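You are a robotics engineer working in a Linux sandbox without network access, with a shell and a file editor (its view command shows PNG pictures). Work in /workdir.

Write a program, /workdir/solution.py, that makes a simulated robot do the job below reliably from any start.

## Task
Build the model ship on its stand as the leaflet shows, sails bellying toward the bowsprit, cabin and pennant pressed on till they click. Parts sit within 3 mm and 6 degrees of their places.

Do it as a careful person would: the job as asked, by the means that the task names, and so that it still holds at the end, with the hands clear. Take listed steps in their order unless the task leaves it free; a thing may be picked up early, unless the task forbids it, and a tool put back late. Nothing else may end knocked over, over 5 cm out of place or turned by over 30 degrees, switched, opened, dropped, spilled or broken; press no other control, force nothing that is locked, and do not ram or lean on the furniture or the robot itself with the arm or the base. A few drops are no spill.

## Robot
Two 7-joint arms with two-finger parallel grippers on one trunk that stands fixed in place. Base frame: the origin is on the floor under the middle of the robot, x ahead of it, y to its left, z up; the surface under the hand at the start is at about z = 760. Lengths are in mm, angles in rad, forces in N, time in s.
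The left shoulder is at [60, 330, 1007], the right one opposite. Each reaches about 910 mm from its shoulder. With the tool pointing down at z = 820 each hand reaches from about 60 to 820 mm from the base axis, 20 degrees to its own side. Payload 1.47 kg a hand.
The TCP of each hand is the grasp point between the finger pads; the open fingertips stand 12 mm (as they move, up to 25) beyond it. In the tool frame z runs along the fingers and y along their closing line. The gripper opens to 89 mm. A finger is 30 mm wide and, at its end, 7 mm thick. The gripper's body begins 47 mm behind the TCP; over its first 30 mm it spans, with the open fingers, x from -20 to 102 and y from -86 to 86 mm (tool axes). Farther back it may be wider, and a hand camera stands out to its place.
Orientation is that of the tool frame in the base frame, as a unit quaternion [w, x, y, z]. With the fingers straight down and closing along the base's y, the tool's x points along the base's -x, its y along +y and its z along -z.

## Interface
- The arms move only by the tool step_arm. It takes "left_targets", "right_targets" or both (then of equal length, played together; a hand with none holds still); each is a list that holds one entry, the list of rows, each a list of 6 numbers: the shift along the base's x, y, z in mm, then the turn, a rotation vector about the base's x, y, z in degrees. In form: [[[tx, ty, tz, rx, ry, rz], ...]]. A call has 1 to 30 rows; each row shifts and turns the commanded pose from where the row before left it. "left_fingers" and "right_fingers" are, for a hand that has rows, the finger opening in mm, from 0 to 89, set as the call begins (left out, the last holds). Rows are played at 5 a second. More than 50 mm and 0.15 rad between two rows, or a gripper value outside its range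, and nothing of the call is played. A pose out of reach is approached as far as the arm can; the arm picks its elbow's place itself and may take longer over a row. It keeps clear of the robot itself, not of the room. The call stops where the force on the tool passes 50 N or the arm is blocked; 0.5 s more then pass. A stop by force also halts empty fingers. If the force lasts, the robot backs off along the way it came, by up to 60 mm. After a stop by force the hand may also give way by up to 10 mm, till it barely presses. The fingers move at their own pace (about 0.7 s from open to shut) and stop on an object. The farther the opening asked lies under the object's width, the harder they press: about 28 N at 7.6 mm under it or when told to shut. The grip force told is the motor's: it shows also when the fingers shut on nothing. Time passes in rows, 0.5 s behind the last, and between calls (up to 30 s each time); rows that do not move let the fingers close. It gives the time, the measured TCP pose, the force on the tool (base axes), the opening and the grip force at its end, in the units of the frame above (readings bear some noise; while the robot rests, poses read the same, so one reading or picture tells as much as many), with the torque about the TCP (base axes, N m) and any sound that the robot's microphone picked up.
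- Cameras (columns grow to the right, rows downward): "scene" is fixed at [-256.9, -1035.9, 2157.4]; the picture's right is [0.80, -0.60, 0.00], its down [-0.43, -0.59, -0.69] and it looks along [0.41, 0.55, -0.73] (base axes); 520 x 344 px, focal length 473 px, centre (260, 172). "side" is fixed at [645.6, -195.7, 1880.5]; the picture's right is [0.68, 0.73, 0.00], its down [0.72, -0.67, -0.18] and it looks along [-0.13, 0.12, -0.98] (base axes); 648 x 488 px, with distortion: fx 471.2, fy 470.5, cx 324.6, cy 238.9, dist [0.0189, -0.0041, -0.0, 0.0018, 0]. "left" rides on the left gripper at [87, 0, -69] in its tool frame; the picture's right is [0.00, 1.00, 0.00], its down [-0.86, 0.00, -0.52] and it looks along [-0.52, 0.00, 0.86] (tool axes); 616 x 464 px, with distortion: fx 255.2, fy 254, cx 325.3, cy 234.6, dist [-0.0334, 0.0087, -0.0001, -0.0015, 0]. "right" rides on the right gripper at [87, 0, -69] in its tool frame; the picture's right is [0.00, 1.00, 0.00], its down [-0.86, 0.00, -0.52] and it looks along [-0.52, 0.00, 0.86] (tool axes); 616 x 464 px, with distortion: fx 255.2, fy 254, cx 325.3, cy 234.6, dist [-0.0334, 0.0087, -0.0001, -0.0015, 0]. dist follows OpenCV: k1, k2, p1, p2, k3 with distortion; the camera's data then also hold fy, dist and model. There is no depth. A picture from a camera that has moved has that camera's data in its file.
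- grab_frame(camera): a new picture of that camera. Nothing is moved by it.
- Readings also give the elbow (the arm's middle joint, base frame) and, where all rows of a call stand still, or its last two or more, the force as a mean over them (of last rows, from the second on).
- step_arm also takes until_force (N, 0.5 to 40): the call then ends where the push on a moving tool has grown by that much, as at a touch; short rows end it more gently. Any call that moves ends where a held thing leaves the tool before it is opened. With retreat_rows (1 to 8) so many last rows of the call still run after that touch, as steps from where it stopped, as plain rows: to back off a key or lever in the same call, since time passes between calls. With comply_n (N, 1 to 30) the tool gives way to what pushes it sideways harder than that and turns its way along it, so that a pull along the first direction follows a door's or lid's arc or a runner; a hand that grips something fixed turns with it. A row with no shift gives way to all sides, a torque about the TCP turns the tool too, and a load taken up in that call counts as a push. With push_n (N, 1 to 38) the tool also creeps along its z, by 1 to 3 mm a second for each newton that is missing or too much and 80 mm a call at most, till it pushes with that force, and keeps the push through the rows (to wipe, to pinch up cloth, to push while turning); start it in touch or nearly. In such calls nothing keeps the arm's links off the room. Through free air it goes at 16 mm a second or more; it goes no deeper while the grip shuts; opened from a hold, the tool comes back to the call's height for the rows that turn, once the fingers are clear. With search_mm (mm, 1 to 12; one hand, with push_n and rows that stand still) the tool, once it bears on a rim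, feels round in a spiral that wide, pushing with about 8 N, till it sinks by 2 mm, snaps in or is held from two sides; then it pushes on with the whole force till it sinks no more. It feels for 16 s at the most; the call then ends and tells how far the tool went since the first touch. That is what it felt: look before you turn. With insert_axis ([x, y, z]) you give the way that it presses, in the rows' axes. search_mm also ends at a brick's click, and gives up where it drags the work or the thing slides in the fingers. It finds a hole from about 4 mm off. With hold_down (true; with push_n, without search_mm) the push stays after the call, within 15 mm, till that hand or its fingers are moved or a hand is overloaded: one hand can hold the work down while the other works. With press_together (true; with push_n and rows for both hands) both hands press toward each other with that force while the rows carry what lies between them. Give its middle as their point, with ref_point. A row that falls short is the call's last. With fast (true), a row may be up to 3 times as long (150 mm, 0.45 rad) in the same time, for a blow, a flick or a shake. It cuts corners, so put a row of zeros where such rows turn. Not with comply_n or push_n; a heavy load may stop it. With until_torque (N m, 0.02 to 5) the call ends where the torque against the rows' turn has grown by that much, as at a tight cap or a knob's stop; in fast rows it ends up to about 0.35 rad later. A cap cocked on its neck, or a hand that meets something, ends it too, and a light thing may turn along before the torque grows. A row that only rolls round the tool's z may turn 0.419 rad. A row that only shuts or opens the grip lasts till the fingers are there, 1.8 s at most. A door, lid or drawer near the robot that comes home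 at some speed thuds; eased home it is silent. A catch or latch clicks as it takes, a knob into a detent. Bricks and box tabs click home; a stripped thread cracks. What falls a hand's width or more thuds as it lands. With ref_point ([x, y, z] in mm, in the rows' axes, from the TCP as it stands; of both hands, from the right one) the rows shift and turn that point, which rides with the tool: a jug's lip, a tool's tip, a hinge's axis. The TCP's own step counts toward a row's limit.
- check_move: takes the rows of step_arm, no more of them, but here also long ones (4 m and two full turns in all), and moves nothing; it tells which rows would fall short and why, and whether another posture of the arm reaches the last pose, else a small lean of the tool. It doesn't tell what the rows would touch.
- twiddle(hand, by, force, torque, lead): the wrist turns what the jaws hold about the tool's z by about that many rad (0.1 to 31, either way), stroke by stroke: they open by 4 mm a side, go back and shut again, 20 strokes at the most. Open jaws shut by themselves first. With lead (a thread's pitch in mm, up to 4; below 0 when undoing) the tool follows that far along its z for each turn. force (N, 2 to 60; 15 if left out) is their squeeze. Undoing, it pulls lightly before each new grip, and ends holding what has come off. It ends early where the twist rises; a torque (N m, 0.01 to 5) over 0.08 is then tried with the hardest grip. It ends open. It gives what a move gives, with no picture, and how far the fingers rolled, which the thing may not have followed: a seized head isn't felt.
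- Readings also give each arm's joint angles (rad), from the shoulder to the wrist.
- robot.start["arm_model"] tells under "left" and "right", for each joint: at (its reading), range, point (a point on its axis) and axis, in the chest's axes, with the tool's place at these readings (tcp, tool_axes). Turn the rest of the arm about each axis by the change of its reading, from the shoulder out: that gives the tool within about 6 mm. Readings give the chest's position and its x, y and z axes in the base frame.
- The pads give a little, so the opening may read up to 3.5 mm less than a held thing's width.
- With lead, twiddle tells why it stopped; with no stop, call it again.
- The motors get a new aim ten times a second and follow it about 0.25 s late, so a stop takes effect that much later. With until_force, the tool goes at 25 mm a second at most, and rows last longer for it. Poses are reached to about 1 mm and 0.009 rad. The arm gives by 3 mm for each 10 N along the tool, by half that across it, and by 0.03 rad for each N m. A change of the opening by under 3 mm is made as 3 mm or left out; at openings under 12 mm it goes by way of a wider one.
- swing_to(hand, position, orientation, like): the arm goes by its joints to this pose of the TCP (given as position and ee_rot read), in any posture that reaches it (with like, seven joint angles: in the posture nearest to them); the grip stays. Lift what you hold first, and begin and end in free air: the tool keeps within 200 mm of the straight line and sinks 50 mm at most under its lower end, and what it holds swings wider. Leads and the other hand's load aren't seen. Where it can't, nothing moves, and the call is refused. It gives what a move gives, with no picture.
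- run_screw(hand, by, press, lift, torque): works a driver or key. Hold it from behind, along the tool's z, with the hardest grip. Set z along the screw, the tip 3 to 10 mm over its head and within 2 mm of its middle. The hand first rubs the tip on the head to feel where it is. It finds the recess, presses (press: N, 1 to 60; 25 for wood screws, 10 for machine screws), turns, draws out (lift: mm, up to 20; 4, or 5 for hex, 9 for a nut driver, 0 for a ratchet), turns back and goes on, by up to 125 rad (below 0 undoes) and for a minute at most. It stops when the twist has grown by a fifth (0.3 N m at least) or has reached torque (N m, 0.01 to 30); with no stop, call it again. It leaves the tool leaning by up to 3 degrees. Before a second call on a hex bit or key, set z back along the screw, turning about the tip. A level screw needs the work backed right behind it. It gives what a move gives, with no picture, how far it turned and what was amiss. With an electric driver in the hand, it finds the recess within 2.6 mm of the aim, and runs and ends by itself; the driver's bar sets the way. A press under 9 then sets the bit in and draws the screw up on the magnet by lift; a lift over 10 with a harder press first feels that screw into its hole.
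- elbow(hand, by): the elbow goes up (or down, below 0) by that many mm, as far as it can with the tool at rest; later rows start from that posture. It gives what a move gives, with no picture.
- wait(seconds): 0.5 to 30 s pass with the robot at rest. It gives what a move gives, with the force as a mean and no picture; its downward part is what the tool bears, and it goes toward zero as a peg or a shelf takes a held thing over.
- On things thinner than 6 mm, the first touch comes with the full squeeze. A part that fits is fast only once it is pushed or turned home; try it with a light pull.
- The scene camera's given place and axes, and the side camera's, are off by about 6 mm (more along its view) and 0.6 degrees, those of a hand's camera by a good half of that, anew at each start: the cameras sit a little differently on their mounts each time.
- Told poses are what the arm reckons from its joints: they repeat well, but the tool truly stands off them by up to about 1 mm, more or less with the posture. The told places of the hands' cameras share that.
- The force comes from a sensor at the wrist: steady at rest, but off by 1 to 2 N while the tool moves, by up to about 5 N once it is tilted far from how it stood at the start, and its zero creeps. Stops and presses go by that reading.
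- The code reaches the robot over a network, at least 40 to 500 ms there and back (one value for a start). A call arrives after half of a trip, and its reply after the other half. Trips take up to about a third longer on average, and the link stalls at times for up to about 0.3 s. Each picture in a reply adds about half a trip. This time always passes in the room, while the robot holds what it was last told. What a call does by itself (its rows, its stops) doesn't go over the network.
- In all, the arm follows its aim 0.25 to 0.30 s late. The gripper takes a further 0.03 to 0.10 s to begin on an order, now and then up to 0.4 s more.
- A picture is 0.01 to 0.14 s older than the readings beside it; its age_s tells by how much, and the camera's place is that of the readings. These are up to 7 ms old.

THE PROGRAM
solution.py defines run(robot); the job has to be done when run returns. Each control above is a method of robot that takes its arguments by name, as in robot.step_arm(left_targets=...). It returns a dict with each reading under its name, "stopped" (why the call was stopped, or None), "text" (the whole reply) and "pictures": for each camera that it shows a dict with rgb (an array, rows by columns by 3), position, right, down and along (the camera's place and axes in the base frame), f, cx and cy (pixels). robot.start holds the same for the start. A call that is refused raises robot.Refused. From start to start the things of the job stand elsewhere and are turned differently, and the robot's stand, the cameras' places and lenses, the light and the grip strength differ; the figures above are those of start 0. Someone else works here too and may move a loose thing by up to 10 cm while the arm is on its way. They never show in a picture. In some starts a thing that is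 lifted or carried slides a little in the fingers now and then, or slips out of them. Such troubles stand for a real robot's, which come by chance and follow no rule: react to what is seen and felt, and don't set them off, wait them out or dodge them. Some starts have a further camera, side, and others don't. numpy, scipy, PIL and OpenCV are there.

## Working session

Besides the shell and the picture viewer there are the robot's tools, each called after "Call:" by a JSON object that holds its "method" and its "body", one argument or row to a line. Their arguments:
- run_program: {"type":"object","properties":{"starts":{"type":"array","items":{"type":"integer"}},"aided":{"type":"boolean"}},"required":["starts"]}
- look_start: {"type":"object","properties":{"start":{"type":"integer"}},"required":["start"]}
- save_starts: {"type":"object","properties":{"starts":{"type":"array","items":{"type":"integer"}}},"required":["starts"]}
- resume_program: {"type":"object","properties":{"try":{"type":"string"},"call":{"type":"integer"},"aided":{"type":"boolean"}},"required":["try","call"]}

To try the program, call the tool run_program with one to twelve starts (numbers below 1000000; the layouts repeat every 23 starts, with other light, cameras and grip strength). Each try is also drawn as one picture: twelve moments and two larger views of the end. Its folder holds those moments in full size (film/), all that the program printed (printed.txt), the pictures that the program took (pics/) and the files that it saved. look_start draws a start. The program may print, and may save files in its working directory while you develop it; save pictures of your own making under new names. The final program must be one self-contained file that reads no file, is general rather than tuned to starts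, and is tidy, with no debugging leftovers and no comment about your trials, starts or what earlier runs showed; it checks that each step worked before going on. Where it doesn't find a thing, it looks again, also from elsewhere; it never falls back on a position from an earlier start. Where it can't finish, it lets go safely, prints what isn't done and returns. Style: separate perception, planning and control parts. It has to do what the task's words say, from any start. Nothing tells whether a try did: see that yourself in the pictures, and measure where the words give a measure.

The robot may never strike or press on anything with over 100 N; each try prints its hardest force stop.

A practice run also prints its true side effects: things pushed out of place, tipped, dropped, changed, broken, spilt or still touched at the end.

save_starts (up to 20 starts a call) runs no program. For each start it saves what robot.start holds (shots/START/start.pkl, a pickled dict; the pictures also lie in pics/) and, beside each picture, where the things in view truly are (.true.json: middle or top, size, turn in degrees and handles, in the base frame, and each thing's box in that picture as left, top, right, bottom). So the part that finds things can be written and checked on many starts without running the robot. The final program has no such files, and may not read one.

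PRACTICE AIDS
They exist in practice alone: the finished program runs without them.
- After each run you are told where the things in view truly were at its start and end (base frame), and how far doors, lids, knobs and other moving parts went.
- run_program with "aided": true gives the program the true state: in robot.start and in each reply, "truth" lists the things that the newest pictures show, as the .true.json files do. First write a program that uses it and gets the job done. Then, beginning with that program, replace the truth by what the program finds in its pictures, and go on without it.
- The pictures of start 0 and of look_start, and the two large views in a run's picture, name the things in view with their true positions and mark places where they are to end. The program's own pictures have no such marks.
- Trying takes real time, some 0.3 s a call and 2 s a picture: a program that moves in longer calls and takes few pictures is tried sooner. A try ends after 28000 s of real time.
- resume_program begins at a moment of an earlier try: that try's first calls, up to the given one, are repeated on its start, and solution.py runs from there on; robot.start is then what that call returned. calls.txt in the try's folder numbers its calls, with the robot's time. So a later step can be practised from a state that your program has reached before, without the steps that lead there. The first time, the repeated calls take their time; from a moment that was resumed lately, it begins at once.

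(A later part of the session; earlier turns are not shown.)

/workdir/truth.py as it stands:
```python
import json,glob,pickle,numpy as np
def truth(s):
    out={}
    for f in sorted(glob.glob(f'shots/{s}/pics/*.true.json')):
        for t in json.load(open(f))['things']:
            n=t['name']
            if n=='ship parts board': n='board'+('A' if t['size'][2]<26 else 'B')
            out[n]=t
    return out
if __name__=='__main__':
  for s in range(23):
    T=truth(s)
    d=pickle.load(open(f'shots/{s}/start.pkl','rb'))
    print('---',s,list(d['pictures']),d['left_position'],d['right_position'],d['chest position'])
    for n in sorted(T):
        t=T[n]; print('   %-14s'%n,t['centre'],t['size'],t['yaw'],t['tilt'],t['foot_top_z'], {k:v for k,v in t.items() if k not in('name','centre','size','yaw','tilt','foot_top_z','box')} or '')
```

```bash
cd /workdir && wc -l src/*.py *.py && cat src/e_control.py && cat mock.py
```

```text
   214 src/a_geometry.py
   167 src/b_shapes.py
   299 src/c_vision.py
   153 src/c_vision2.py
   111 src/c_vision3.py
   516 src/d_planning.py
   114 src/e_control.py
   284 src/f_job.py
    42 calib_sift.py
    11 data.py
    54 dev_base.py
    66 dev_tail.py
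    24 dv.py
    22 exp1.py
    39 kin.py
    28 label.py
    16 label0.py
    37 lib.py
    13 m1.py
    13 mkscene.py
    52 mock.py
    25 pal.py
  1924 solution.py
    13 t1.py
    14 t10.py
     7 t2.py
    30 t3.py
    10 t4.py
    37 t5.py
    10 t6.py
     8 t7.py
    20 t8.py
    14 t9.py
    16 truth.py
    62 tune.py
    43 vw.py
  4508 total


# ======================================================================================
# Control
# ======================================================================================

STILL = np.zeros(6)


class Rig:
    """The robot's controls, its latest readings, and the poses that its hands were last told."""

    def __init__(self, robot):
        self.robot, self.readings = robot, dict(robot.start)
        self.cameras = {hand: Camera(hand, robot.start["pictures"][hand], self.tool(hand)) for hand in HANDS}
        self.aims = {hand: self.tool(hand) for hand in HANDS}
        self.clicks = 0

    def call(self, control, **arguments):
        try:
            reply = getattr(self.robot, control)(**arguments)
        except self.robot.Refused as refusal:
            raise Setback(f"{control} was refused: {refusal}") from None
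        self.readings.update(reply)
        self.clicks += any(sound in str(reply.get("heard")) for sound in ("snap", "click"))
        return reply

    def tool(self, hand):
        axes = Rotation.from_quat(np.roll(self.readings[f"{hand}_ee_rot"], -1)).as_matrix()
        return pose_of(axes, self.readings[f"{hand}_position"])

    def joints(self, hand):
        return np.array(self.readings[f"{hand}_joint angles"])

    def opening(self, hand):
        return self.readings[f"{hand}_gripper_width"]

    def force(self, hand):
        return np.array(self.readings[f"{hand}_force"])

    def view(self, hand):
        """A picture, taken once the arm has come to rest."""
        self.call("wait", seconds=0.5)
        rgb = self.call("grab_frame", camera=hand)["pictures"][hand]["rgb"]
        return View(self.cameras[hand], rgb, {h: self.tool(h) for h in HANDS}, {h: self.opening(h) for h in HANDS})

    def step(self, hand, step, count=1, **options):
        """Plays rows that each make this step (mm and rad); tells why it was stopped, if it was."""
        rows = [np.r_[step[:3], np.degrees(step[3:])].tolist()] * count
        stopped = self.call("step_arm", **{f"{hand}_targets": [rows]}, **options)["stopped"]
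        aim = self.aims[hand]
        if stopped and "until_force" in options and "as was asked" in stopped:
            count = (self.tool(hand) - aim)[:3, 3] @ step[:3] / (step[:3] @ step[:3])
        elif stopped or "push_n" in options:
            aim, count = self.tool(hand), 0
        self.aims[hand] = motion(step * count, aim[:3, 3]) @ aim
        return stopped

    def fingers(self, hand, opening):
        self.step(hand, STILL, **{f"{hand}_fingers": float(opening)})

    def swing(self, hand, tool, joints):
        orientation = np.roll(Rotation.from_matrix(tool[:3, :3]).as_quat(), 1)
        stopped = self.call("swing_to", hand=hand, position=tool[:3, 3].tolist(), orientation=orientation.tolist(),
                            like=joints.tolist())["stopped"]
        self.aims[hand] = self.tool(hand) if stopped else tool
        if stopped:
            raise Setback(stopped)

    def line(self, hand, tool, pace, **options):
        """Goes straight to a pose at so many mm a row; tells why it was stopped, if it was."""
        step = step_between(self.aims[hand], tool)
        count = int(max(np.linalg.norm(step[:3]) / pace, np.linalg.norm(step[3:]) / min(0.1, pace / 100))) + 1
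        for done in range(0, count, 30):
            stopped = self.step(hand, step / count, min(30, count - done), **options)
            if stopped:
                return stopped
        return None

    def slide(self, hand, tool, pace=20.0, near=0.1):
        """Goes straight to a pose through free air, unless it is that near already."""
        if np.less(gap_between(self.aims[hand], tool), (near, near / 3)).all():
            return
        for _ in range(2):
            stopped = self.line(hand, tool, pace)
            if stopped:
                raise Setback(stopped)
            if np.less(gap_between(self.tool(hand), tool), (3.5, 1.5)).all():
                return
            self.aims[hand] = self.tool(hand)
        raise Setback("the arm fell short")

    def touch(self, hand, tool, force, pace=1.5):
        """Goes slowly toward a pose till it meets something; tells how far it stayed short."""
        stopped = self.line(hand, tool, pace, until_force=float(force))
        if stopped and "as was asked" not in stopped:
            raise Setback(stopped)
        return gap_between(self.tool(hand), tool)[0]

    def press(self, hand, force, lowest, free, stride=1.5):
        """Presses straight down till there is a click or this force, or the tool sinks to the lowest height.

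        free is the force that the hand reads when it touches nothing. The arm would also push
        sideways as it bends, so it is steered to where that push is nil.
        """
        clicks = self.clicks
        for _ in range(int(force / stride) + 4):
            push = self.force(hand) - free
            if self.clicks > clicks or push[2] > force or self.tool(hand)[2, 3] < lowest:
                break
            stopped = self.step(hand, np.r_[np.clip(0.15 * push[:2], -1, 1), -stride, 0, 0, 0] / 2, 2)
            if stopped:
                raise Setback(stopped)
        return self.clicks > clicks
"offline test of planning: kinematic robot, perfect perception"
from lib import *
import sys, traceback
from truth import truth
from multiprocessing import Pool
class MockRobot:
    class Refused(Exception): pass
    def __init__(s,n):
        s.start=pickle.load(open(f'shots/{n}/start.pkl','rb')); s.arms={h:Arm(s.start,h) for h in HANDS}
        s.q={h:np.array(s.start[h+'_joint angles']) for h in HANDS}; s.w={h:89. for h in HANDS}; s.calls=0; s.width=0
    def reply(s):
        r=dict(stopped=None,text='',time=0); s.calls+=1
        for h in HANDS:
            T=s.arms[h].forward(s.q[h])[0][0]
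            r.update({h+'_position':T[:3,3],h+'_ee_rot':np.roll(Rotation.from_matrix(T[:3,:3]).as_quat(),1),h+'_joint angles':s.q[h],h+'_gripper_width':s.w[h],h+'_mean force':[0,0,0],h+'_force':[0,0,0]})
        return r
    def swing_to(s,hand,position,orientation,like): s.q[hand]=np.array(like); return s.reply()
    def wait(s,seconds): return s.reply()
    def step_arm(s,**k):
        for h in HANDS:
            if h+'_fingers' in k: s.w[h]=k[h+'_fingers'] or s.width
            if h+'_targets' in k:
                T=s.arms[h].forward(s.q[h])[0][0]
                for row in k[h+'_targets'][0]:
                    T=motion(np.r_[row[:3],np.radians(row[3:])],T[:3,3])@T; s.q[h]=s.arms[h].solve(T,s.q[h],rounds=4,ease=0)[0][0]
        return s.reply()
def layout(n):
    return pickle.load(open(f'v/scene{n}.pkl','rb'))
class MockBuilder(Builder):
    def survey(s):
        L=layout(s.n); sc=s.scene; sc.boards=[Body(SHAPES['board'],P) for P in L['boards']]; sc.back=L['back']
        sc.fixtures+=sc.boards+[Body(CHOCKS,sc.boards[0].pose),Body(RACK,sc.boards[1].pose),Body(BACKDROP,shift(sc.back))]
        sc.parts.update({k:Body(SHAPES[k],P) for k,P in L['parts'].items()})
        for h in HANDS: s.rig.slide(h,shift(*SURVEY[h][-1])@DOWN,45)
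    def measure(s,views,slacks,spans=None): return {n:(replace(s.scene.parts[n]),0.9) for n in slacks}
    def take(s,name,o):
        s.rig.robot.width=o.grasp.width; T=s.planner.arms[o.hand].forward(o.joints)[0][0]
        s.note+=' %s:%s%.1f'%(name[:2] if not s.scene.parts[name].hand else '>',o.hand[0].upper(),o.cost)+('@%d,%d,%d'%tuple(T[:3,3]) if s.scene.parts[name].hand else ''); return super().take(name,o)
    def put_on(s,name,o):
        hand=o.hand; tool=s.scene.seat(name)@inverse(s.scene.parts[name].pose); s.note+='/%.1f'%o.cost
        s.go_near(hand,o.joints,raised(tool,DEPTHS[name]+HOVER)); s.note+='g%d'%len(s.glances(hand,35)); s.rig.slide(hand,tool); s.release(name); s.scene.built.append(name); name=='cabin' and s.press_cabin(hand); s.open_wide(hand)
Rig.view=lambda s,h:None
Rig.press=lambda *a:True
print0=print
import lib; lib.print=lambda *a:None
def one(n):
    r=MockRobot(n); b=MockBuilder(r); b.n=n; b.note=''; t=time.time()
    try: b.build()
    except Exception as e: b.note+=' FAIL '+(repr(e) if isinstance(e,Setback) else '')+(traceback.format_exc()[-420:] if not isinstance(e,Setback) else str([f.name for f in traceback.extract_tb(e.__traceback__)][2:]))
    return '%d berth %s%s calls %d %.0fs'%(n,None if b.scene.berth is None else b.scene.berth[:2,3].round(),b.note,r.calls,time.time()-t)
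if __name__=='__main__':
    for o in Pool(2).imap(one,[int(a) for a in sys.argv[1:]] or range(23)): print(o,flush=True)
```

```bash
cd /workdir && cat src/f_job.py && cat dev_tail.py
```

```text
# ======================================================================================
# The job
# ======================================================================================

TABLE_REGION = ((300, -780), (900, 680))
SURVEY = {"left": ((470, 110, 1020), (610, 110, 1000), (610, 340, 1000), (470, 340, 1020)),
          "right": ((470, -130, 1020), (610, -130, 1000), (610, -420, 1000), (470, -420, 1020))}
SEARCH_ORDER = ("stand", "hull", "tall mast", "middle mast", "short mast", "cabin", "bowsprit", "pennant")
LEVEL = Slack((4, 4, 1.5), (0.3, 0.3, 4))
LOOSE = Slack(5, 8)
IN_HAND = Slack((3, 0.8, 3), (3, 6, 3), np.array([0, 0, 18.0]))
# The agreement of a part's outline above which it is surely found, and that below which it is not.
SURE = {"stand": 0.6, "hull": 0.55, "cabin": 0.5, "bowsprit": 0.5, "pennant": 0.45, **dict.fromkeys(MAST_HOLES, 0.58)}
DOUBTFUL = 0.15


class Builder:
    """Carries out the leaflet's steps, checking each."""

    def __init__(self, robot):
        self.rig, self.scene = Rig(robot), Scene()
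        self.planner = Planner(robot.start, self.scene, self.rig)
        self.grasps = {}

    # ---- moving about

    def go(self, hand, joints):
        """Takes an arm to a posture along a free path, in short swings."""
        arm = self.planner.arms[hand]
        entry = self.planner.way_out(hand, joints)
        self.rig.slide(hand, arm.tool_at(self.planner.way_out(hand, self.rig.joints(hand))), 15, near=3)
        for via in self.planner.path(hand, entry):
            start = self.rig.joints(hand)
            hops = int(np.abs((via - start) / ([0.9] * 6 + [2.0])).max()) + 1
            for posture in np.linspace(start, via, hops + 1)[1:]:
                self.rig.swing(hand, arm.tool_at(posture), posture)
        self.rig.slide(hand, arm.tool_at(joints), 15, near=3)
        self.check_load(hand)

    def park(self, hand):
        joints = self.planner.parking(hand)
        if np.abs(joints - self.rig.joints(hand)).max() > 0.2:
            self.go(hand, joints)

    def go_near(self, hand, joints, tool):
        """Takes a hand to a pose, in a posture like the given one, with the other hand out of the way."""
        self.go(hand, self.planner.arms[hand].solve(tool, joints, rounds=10, ease=0)[0][0])

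    def open_wide(self, hand):
        tool = self.rig.tool(hand)
        if self.rig.opening(hand) < OPEN - 2 and clearance([Body(gripper(OPEN), tool)], self.planner.surroundings(hand), 5) >= 5:
            self.rig.fingers(hand, OPEN)

    def check_load(self, hand):
        name = self.scene.load(hand)
        if name and self.rig.opening(hand) < max(self.grasps[name].width - 5, 0.5 * self.grasps[name].width):
            raise Setback(f"the {name} is no longer in the hand")

    # ---- looking

    def survey(self):
        """Looks over the table with both hands, learns how their cameras sit, and finds the things."""
        views = []
        self.rig.slide("right", shift(420, -380, 1040) @ DOWN, 45)
        for hand in HANDS:
            for place in SURVEY[hand]:
                self.rig.slide(hand, shift(*place) @ DOWN, 45)
                views.append(self.rig.view(hand))
            self.rig.cameras[hand].balance(views[-4:])
            calibrate_on_fingers(self.rig.cameras[hand], views[-4:])
        self.scene.furnish(views)
        for name in SEARCH_ORDER:
            body, share = identify(views, name, HABITS[name], TABLE_REGION, self.scene.others())
            if share > SURE[name] - DOUBTFUL:
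                self.scene.parts[name] = body
        slacks = {body: LEVEL if name in ("stand", "hull") else LOOSE for name, body in self.scene.parts.items()}
        fit(views, slacks, spans=(3, 2, 2), calibrate=True)

    def glances(self, hand, aside=40):
        """Views from beside where a hand is, as far as there is room, and one from there."""
        here, views = self.rig.aims[hand], []
        for tool in (here @ shift(y=aside), here @ shift(y=-aside)):
            if self.planner.can_slide(hand, tool, 10):
                self.rig.slide(hand, tool)
                views.append(self.rig.view(hand))
        self.rig.slide(hand, here)
        return views + [self.rig.view(hand)]

    def measure(self, views, slacks, spans=(9, 6, 4, 3, 2)):
        """Fits the named parts anew; gives for each the fitted body and how well the views bear it out."""
        bodies = {name: replace(self.scene.parts[name]) for name in slacks}
        outlines = fit(views, {bodies[name]: slack for name, slack in slacks.items()}, self.scene.others(*slacks), spans)
        return {name: (body, agreement([outline for outline in outlines if outline.body is body])[0])
                for name, body in bodies.items()}

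    def locate(self, name, views):
        """Brings a resting part's pose up to date; if it is not where it was, searches the views for it."""
        body, share = self.measure(views, {name: LOOSE})[name]
        if share < SURE[name]:
            middle = carry(body.pose, body.shape.centre)[:2]
            rival = identify(views, name, HABITS[name], (middle - 140, middle + 140), self.scene.others(name))
            body, share = max((body, share), rival, key=lambda found: found[1])
        if share < SURE[name] - DOUBTFUL:
            raise Setback(f"the {name} is not where it was")
        self.scene.parts[name] = body

    # ---- taking and giving

    def take(self, name, option):
        """Takes a part, from the table or from the other hand, after a close look."""
        hand, grasp, part = option.hand, option.grasp, self.scene.parts[name]
        giver = part.hand

        def aim():
            body = self.scene.parts[name]
            return (self.rig.tool(giver) @ body.pose if giver else body.pose) @ grasp.pose

        planned = aim()
        self.rig.fingers(hand, grasp.opening)
        self.go_near(hand, option.joints, backed(planned, BACK_OFF))
        self.open_wide(hand)
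        views = self.glances(hand)
        if giver:
            self.scene.parts[name] = self.measure(views, {name: IN_HAND})[name][0]
        else:
            self.locate(name, views)
        distance, angle = gap_between(planned, aim())
        if distance > 10 or angle > 15:
            return False
        self.rig.fingers(hand, grasp.opening)
        self.rig.slide(hand, backed(aim(), BACK_OFF))
        self.rig.slide(hand, backed(aim(), 28))
        short = self.rig.touch(hand, aim(), 4, 2.0)
        if short < 3:
            self.rig.fingers(hand, 0)
        if short >= 3 or abs(self.rig.opening(hand) - grasp.width) > 3.5:
            self.planner.failed.append(aim())
            self.let_go(hand, grasp)
            raise Setback(f"the fingers did not get hold of the {name}")
        self.scene.parts[name] = Body(part.shape, inverse(self.rig.tool(hand)) @ aim() @ inverse(grasp.pose), hand)
        if giver:
            self.let_go(giver, self.grasps[name])
        else:
            self.rig.slide(hand, raised(self.rig.tool(hand), LIFT), 8)
        self.grasps[name] = replace(grasp, width=self.rig.opening(hand))
        self.scene.parts[name] = self.measure([self.rig.view(hand)], {name: IN_HAND})[name][0]
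        return True

    def let_go(self, hand, grasp):
        self.rig.fingers(hand, grasp.opening)
        self.rig.slide(hand, backed(self.rig.tool(hand), BACK_OFF), 10)

    def release(self, name):
        """Leaves a held part where it is."""
        part = self.scene.parts[name]
        self.scene.parts[name] = Body(part.shape, self.rig.tool(part.hand) @ part.pose)
        self.let_go(part.hand, self.grasps[name])
        return part.hand

    def holding(self, name):
        part = self.scene.parts[name]
        return Option(part.hand, replace(self.grasps[name], pose=inverse(part.pose)), self.rig.joints(part.hand), 0.0)

    def bring(self, name, goal):
        """Gets a part into a hand that can put it at its goal; gives how."""
        goals = [goal, goal @ turn(Z, 180)] if name == "cabin" else [goal]
        for _ in range(6):
            part = self.scene.parts[name]
            if part.hand:
                held = self.holding(name)
                ways = [(option, end) for end in goals for option in self.planner.mountings(name, end, [held.grasp], [held.hand])]
                if ways and held.grasp.firm:
                    option, end = min(ways, key=lambda way: way[0].cost)
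                    part.pose = part.pose @ inverse(end) @ goal
                    return option
                meeting = self.planner.handover(name, goal, [held])[2]
                if not meeting:
                    raise Setback("no handover")
                self.park(OTHER[held.hand])
                self.go(held.hand, meeting.joints)
                if self.take(name, meeting.taking):
                    self.park(held.hand)
            else:
                pickings = self.planner.pickings(name)
                plan = self.planner.direct(name, goals, pickings)
                if plan[0] > 5:
                    plan = min(plan, self.planner.handover(name, goal, pickings), key=lambda one: one[0])
                if not plan[1]:
                    raise Setback("no way to pick")
                self.park(OTHER[plan[1].hand])
                self.take(name, plan[1])
        raise Setback(f"the {name} could not be brought")

    def set_down(self, name, option, pose):
        hand = option.hand
        tool = pose @ inverse(self.scene.parts[name].pose)
        self.go_near(hand, option.joints, raised(tool, HOVER))
        self.rig.slide(hand, raised(tool, 10))
        self.rig.touch(hand, raised(tool, -8), 6 if name == "stand" else 2.5, 1.0)
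        self.release(name)
        self.open_wide(hand)
        self.locate(name, self.glances(hand))

    def align(self, name, views, spans):
        base = BASES[name]
        found = self.measure(views, {name: IN_HAND, base: LEVEL if base != "tall mast" else Slack(2, 1)}, spans)
        self.scene.parts[name] = found[name][0]
        self.scene.move(base, found[base][0].pose)

    def poke(self, hand, name, point):
        """Sets a hand's shut fingertips on a part; gives the force that it read before."""
        options = self.planner.pokings(hand, name, point)
        if not options:
            raise Setback(f"there is no way to press on the {name}")
        tool = self.scene.parts[name].pose @ options[0].grasp.pose
        self.rig.fingers(hand, 0)
        self.go_near(hand, options[0].joints, raised(tool, 30))
        self.rig.slide(hand, raised(tool, 5), 10)
        free = self.rig.force(hand)
        self.rig.touch(hand, raised(tool, -8), 2.5, 1.0)
        return free

    def press_cabin(self, hand):
        """Presses the cabin home while the other hand holds the hull down on its stand."""
        helper, starts = OTHER[hand], {}
        free = self.poke(hand, "cabin", (0, 0, 26))
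        helper_free = self.poke(helper, "hull", (28, 0, DECK))
        starts = {h: self.rig.tool(h) for h in HANDS}
        self.rig.press(helper, 18, starts[helper][2, 3] - 4, helper_free, 2.5)
        print("click", self.rig.press(hand, 34, starts[hand][2, 3] - 8, free))
        self.rig.view(hand)
        for h in (hand, helper):
            self.rig.slide(h, raised(starts[h], 30), 8)
        self.park(helper)
        self.rig.slide(hand, backed(self.rig.tool(hand), 40))

    def put_on(self, name, option):
        hand, depth = option.hand, DEPTHS[name]

        def tool_at(height):
            return raised(self.scene.seat(name), height) @ inverse(self.scene.parts[name].pose)

        self.go_near(hand, option.joints, tool_at(depth + HOVER))
        views = self.glances(hand, 55 if name == "hull" else 35)
        self.align(name, views, (9, 6, 4, 3, 2))
        self.rig.slide(hand, tool_at(depth + 8))
        self.align(name, views[:-1] + [self.rig.view(hand)], (4, 3, 2, 2))
        self.rig.slide(hand, tool_at(depth + 4))
        free = self.rig.force(hand)
        short = self.rig.touch(hand, tool_at(-3), 4, 0.8) - 3
        print(name, "short", round(short, 1))
        self.rig.view(hand)
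        if short > 2.5:
            self.rig.step(hand, STILL, 5, push_n=8.0, search_mm=3.0, insert_axis=[0, 0, -1])
            self.rig.view(hand)
        rest = self.rig.tool(hand)
        if name == "pennant":
            print("click", self.rig.press(hand, 22, tool_at(-4)[2, 3], free, 1.0))
        self.rig.slide(hand, self.rig.tool(hand))
        self.release(name)
        self.scene.built.append(name)
        if name == "cabin":
            self.press_cabin(hand)
        self.open_wide(hand)
        found = self.measure(self.glances(hand), {name: Slack(3, 3), BASES[name]: LEVEL})
        self.scene.parts[name] = found[name][0]
        self.scene.move(BASES[name], found[BASES[name]][0].pose, name)
        print(name, "sits", (step_between(self.scene.seat(name), self.scene.parts[name].pose) * [1, 1, 1, 57, 57, 57]).round(1))

    def build(self):
        self.survey()
        self.scene.berth = self.planner.berths()[0]
        self.set_down("stand", self.bring("stand", self.scene.berth), self.scene.berth)
        self.scene.built.append("stand")
        for name in ORDER[1:]:
            self.put_on(name, self.bring(name, self.scene.seat(name)))
        for hand in HANDS:
            self.park(hand)


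def run(robot):
    Builder(robot).build()


# ---------------------------------------------------------------- development only
import time as _time, pickle as _pickle, traceback as _tb, builtins as _b
np.set_printoptions(precision=1, suppress=True, linewidth=200)
_LOG=[]; _FITS=[]; _VIEWS=[]; _N=[0]; _T=[0.0]; _DEPTH=[0]; _TRUTH={}; _STATES={}
def _log(*a): _LOG.append('%3d %5.0f '%(_N[0],_T[0])+'  '*_DEPTH[0]+' '.join(str(x) for x in a))
def print(*a): _log('PRINT',*a); _b.print(*a)
_call=Rig.call
def _c(self,control,**k):
    _N[0]+=1
    try: r=_call(self,control,**k)
    except Setback as e: _log('REFUSED',e); raise
    _T[0]=r.get('time',_T[0])
    for t in r.get('truth') or []: _TRUTH[t['name']]=t
    if control not in('grab_frame','wait') or 'heard' in r:
        h=k.get('hand') or ('left' if 'left_targets' in k else 'right' if 'right_targets' in k else None)
        extra={a:b for a,b in k.items() if 'targets' not in a and a not in('hand','position','orientation','like')}
        odd={a:b for a,b in r.items() if not a.startswith(('left','right','chest','stopped')) and a not in('time','text','stopped','pictures','truth')}
        hs=[h] if h else HANDS
        _log('.',control[:5],*[x for h in hs for x in(h[0].upper(),np.array(self.readings[h+'_position']),'F',self.force(h),'w',self.opening(h))],extra or '',odd or '',(r['stopped'] or '').replace('the force on the tool changed by as much as was asked','TOUCH')[15:70],
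             'q off %.2f'%abs(self.joints(h)-k['like']).max() if control=='swing_to' and abs(self.joints(h)-k['like']).max()>0.1 else '', r['text'][-400:] if 'search_mm' in k or 'push_n' in k else '')
    return r
Rig.call=_c
_vi=View.__init__
def _v(self,camera,rgb,tools,openings):
    _vi(self,camera,rgb,tools,openings); self.index=len(_VIEWS)
    _VIEWS.append(dict(png=cv2.imencode('.png',rgb[:,:,::-1])[1],hand=self.hand,tools=tools,openings=openings,call=_N[0]))
View.__init__=_v
_START={}
def _dump(parts): return {n:(b.pose.copy(),b.hand) for n,b in parts.items()}
_me=Builder.measure
def _m(self,views,slacks,*a,**k):
    before=_dump(self.scene.parts); r=_me(self,views,slacks,*a,**k)
    _FITS.append(dict(views=[v.index for v in views],before=before,after={n:(b.pose.copy(),b.hand) for n,(b,q) in r.items()},strays=[v.stray for v in views],cams={h:(c.error,c.gain,c.certainty) for h,c in self.rig.cameras.items()},call=_N[0]))
    _log('FIT',len(_FITS)-1,'v',[v.index for v in views],*['%s q%.2f %s'%(n,q,step_between(before[n][0],b.pose)*[1,1,1,57,57,57]) for n,(b,q) in r.items()]); return r
Builder.measure=_m
_id=identify
def identify(views,name,*a,**k):
    b,q=_id(views,name,*a,**k); _log('IDENT',name,'v',[v.index for v in views],'q%.2f'%q,b and (carry(b.pose,b.shape.centre),round(heading(b.pose)),round(lean(b.pose)))); return b,q
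def _show(x):
    if isinstance(x,Option): return '<%s w%.0f at%s z%s y%s c%.1f>'%(x.hand,x.grasp.width,x.grasp.pose[:3,3].round(),x.grasp.pose[:3,2],x.grasp.pose[:3,1],x.cost)
    if isinstance(x,np.ndarray) and x.shape==(4,4): return '%s h%.0f'%(x[:3,3].round(),heading(x))
    return x if isinstance(x,(str,int,float)) else ''
def _trace(cls,name):
    f=getattr(cls,name)
    def g(self,*a,**k):
        _log(name.upper(),*[_show(x) for x in a]); _DEPTH[0]+=1; t=_time.process_time()
        if cls is Builder: _STATES[_N[0]]=dict(step=name,parts=_dump(self.scene.parts),built=list(self.scene.built),boards=[b.pose for b in self.scene.boards],back=self.scene.back,berth=self.scene.berth,
             grasps={n:vars(x).copy() for n,x in self.grasps.items()},cams={h:(c.error,c.gain,c.certainty) for h,c in self.rig.cameras.items()},readings={k:x for k,x in self.rig.readings.items() if k not in('pictures','truth','text')},failed=list(self.planner.failed))
        try: return f(self,*a,**k)
        finally:
            _DEPTH[0]-=1
            if cls is Planner: _LOG[-1]+=' (%.1fs)'%(_time.process_time()-t)
    setattr(cls,name,g)
for _n in 'survey take bring set_down put_on park release find recover poke press_cabin inspect lay_aside do_step'.split():
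    if hasattr(Builder,_n): _trace(Builder,_n)
for _n in 'pickings direct handover'.split(): _trace(Planner,_n)
_run=run
def run(robot):
    _START.update({k:v for k,v in robot.start.items() if k!='pictures'},pictures={h:robot.start['pictures'][h] for h in HANDS} if 'left' in robot.start.get('pictures',{}) else {})
    try: _run(robot)
    except BaseException: _log(_tb.format_exc()); _b.print(_tb.format_exc()[-600:])
    finally:
        _log('cpu %.0f'%_time.process_time())
        open('log.txt','w').write('\n'.join(_LOG)+'\n'); _pickle.dump(dict(fits=_FITS,views=_VIEWS,truth=_TRUTH,states=_STATES,start=_START),open('dev.pkl','wb'))
```

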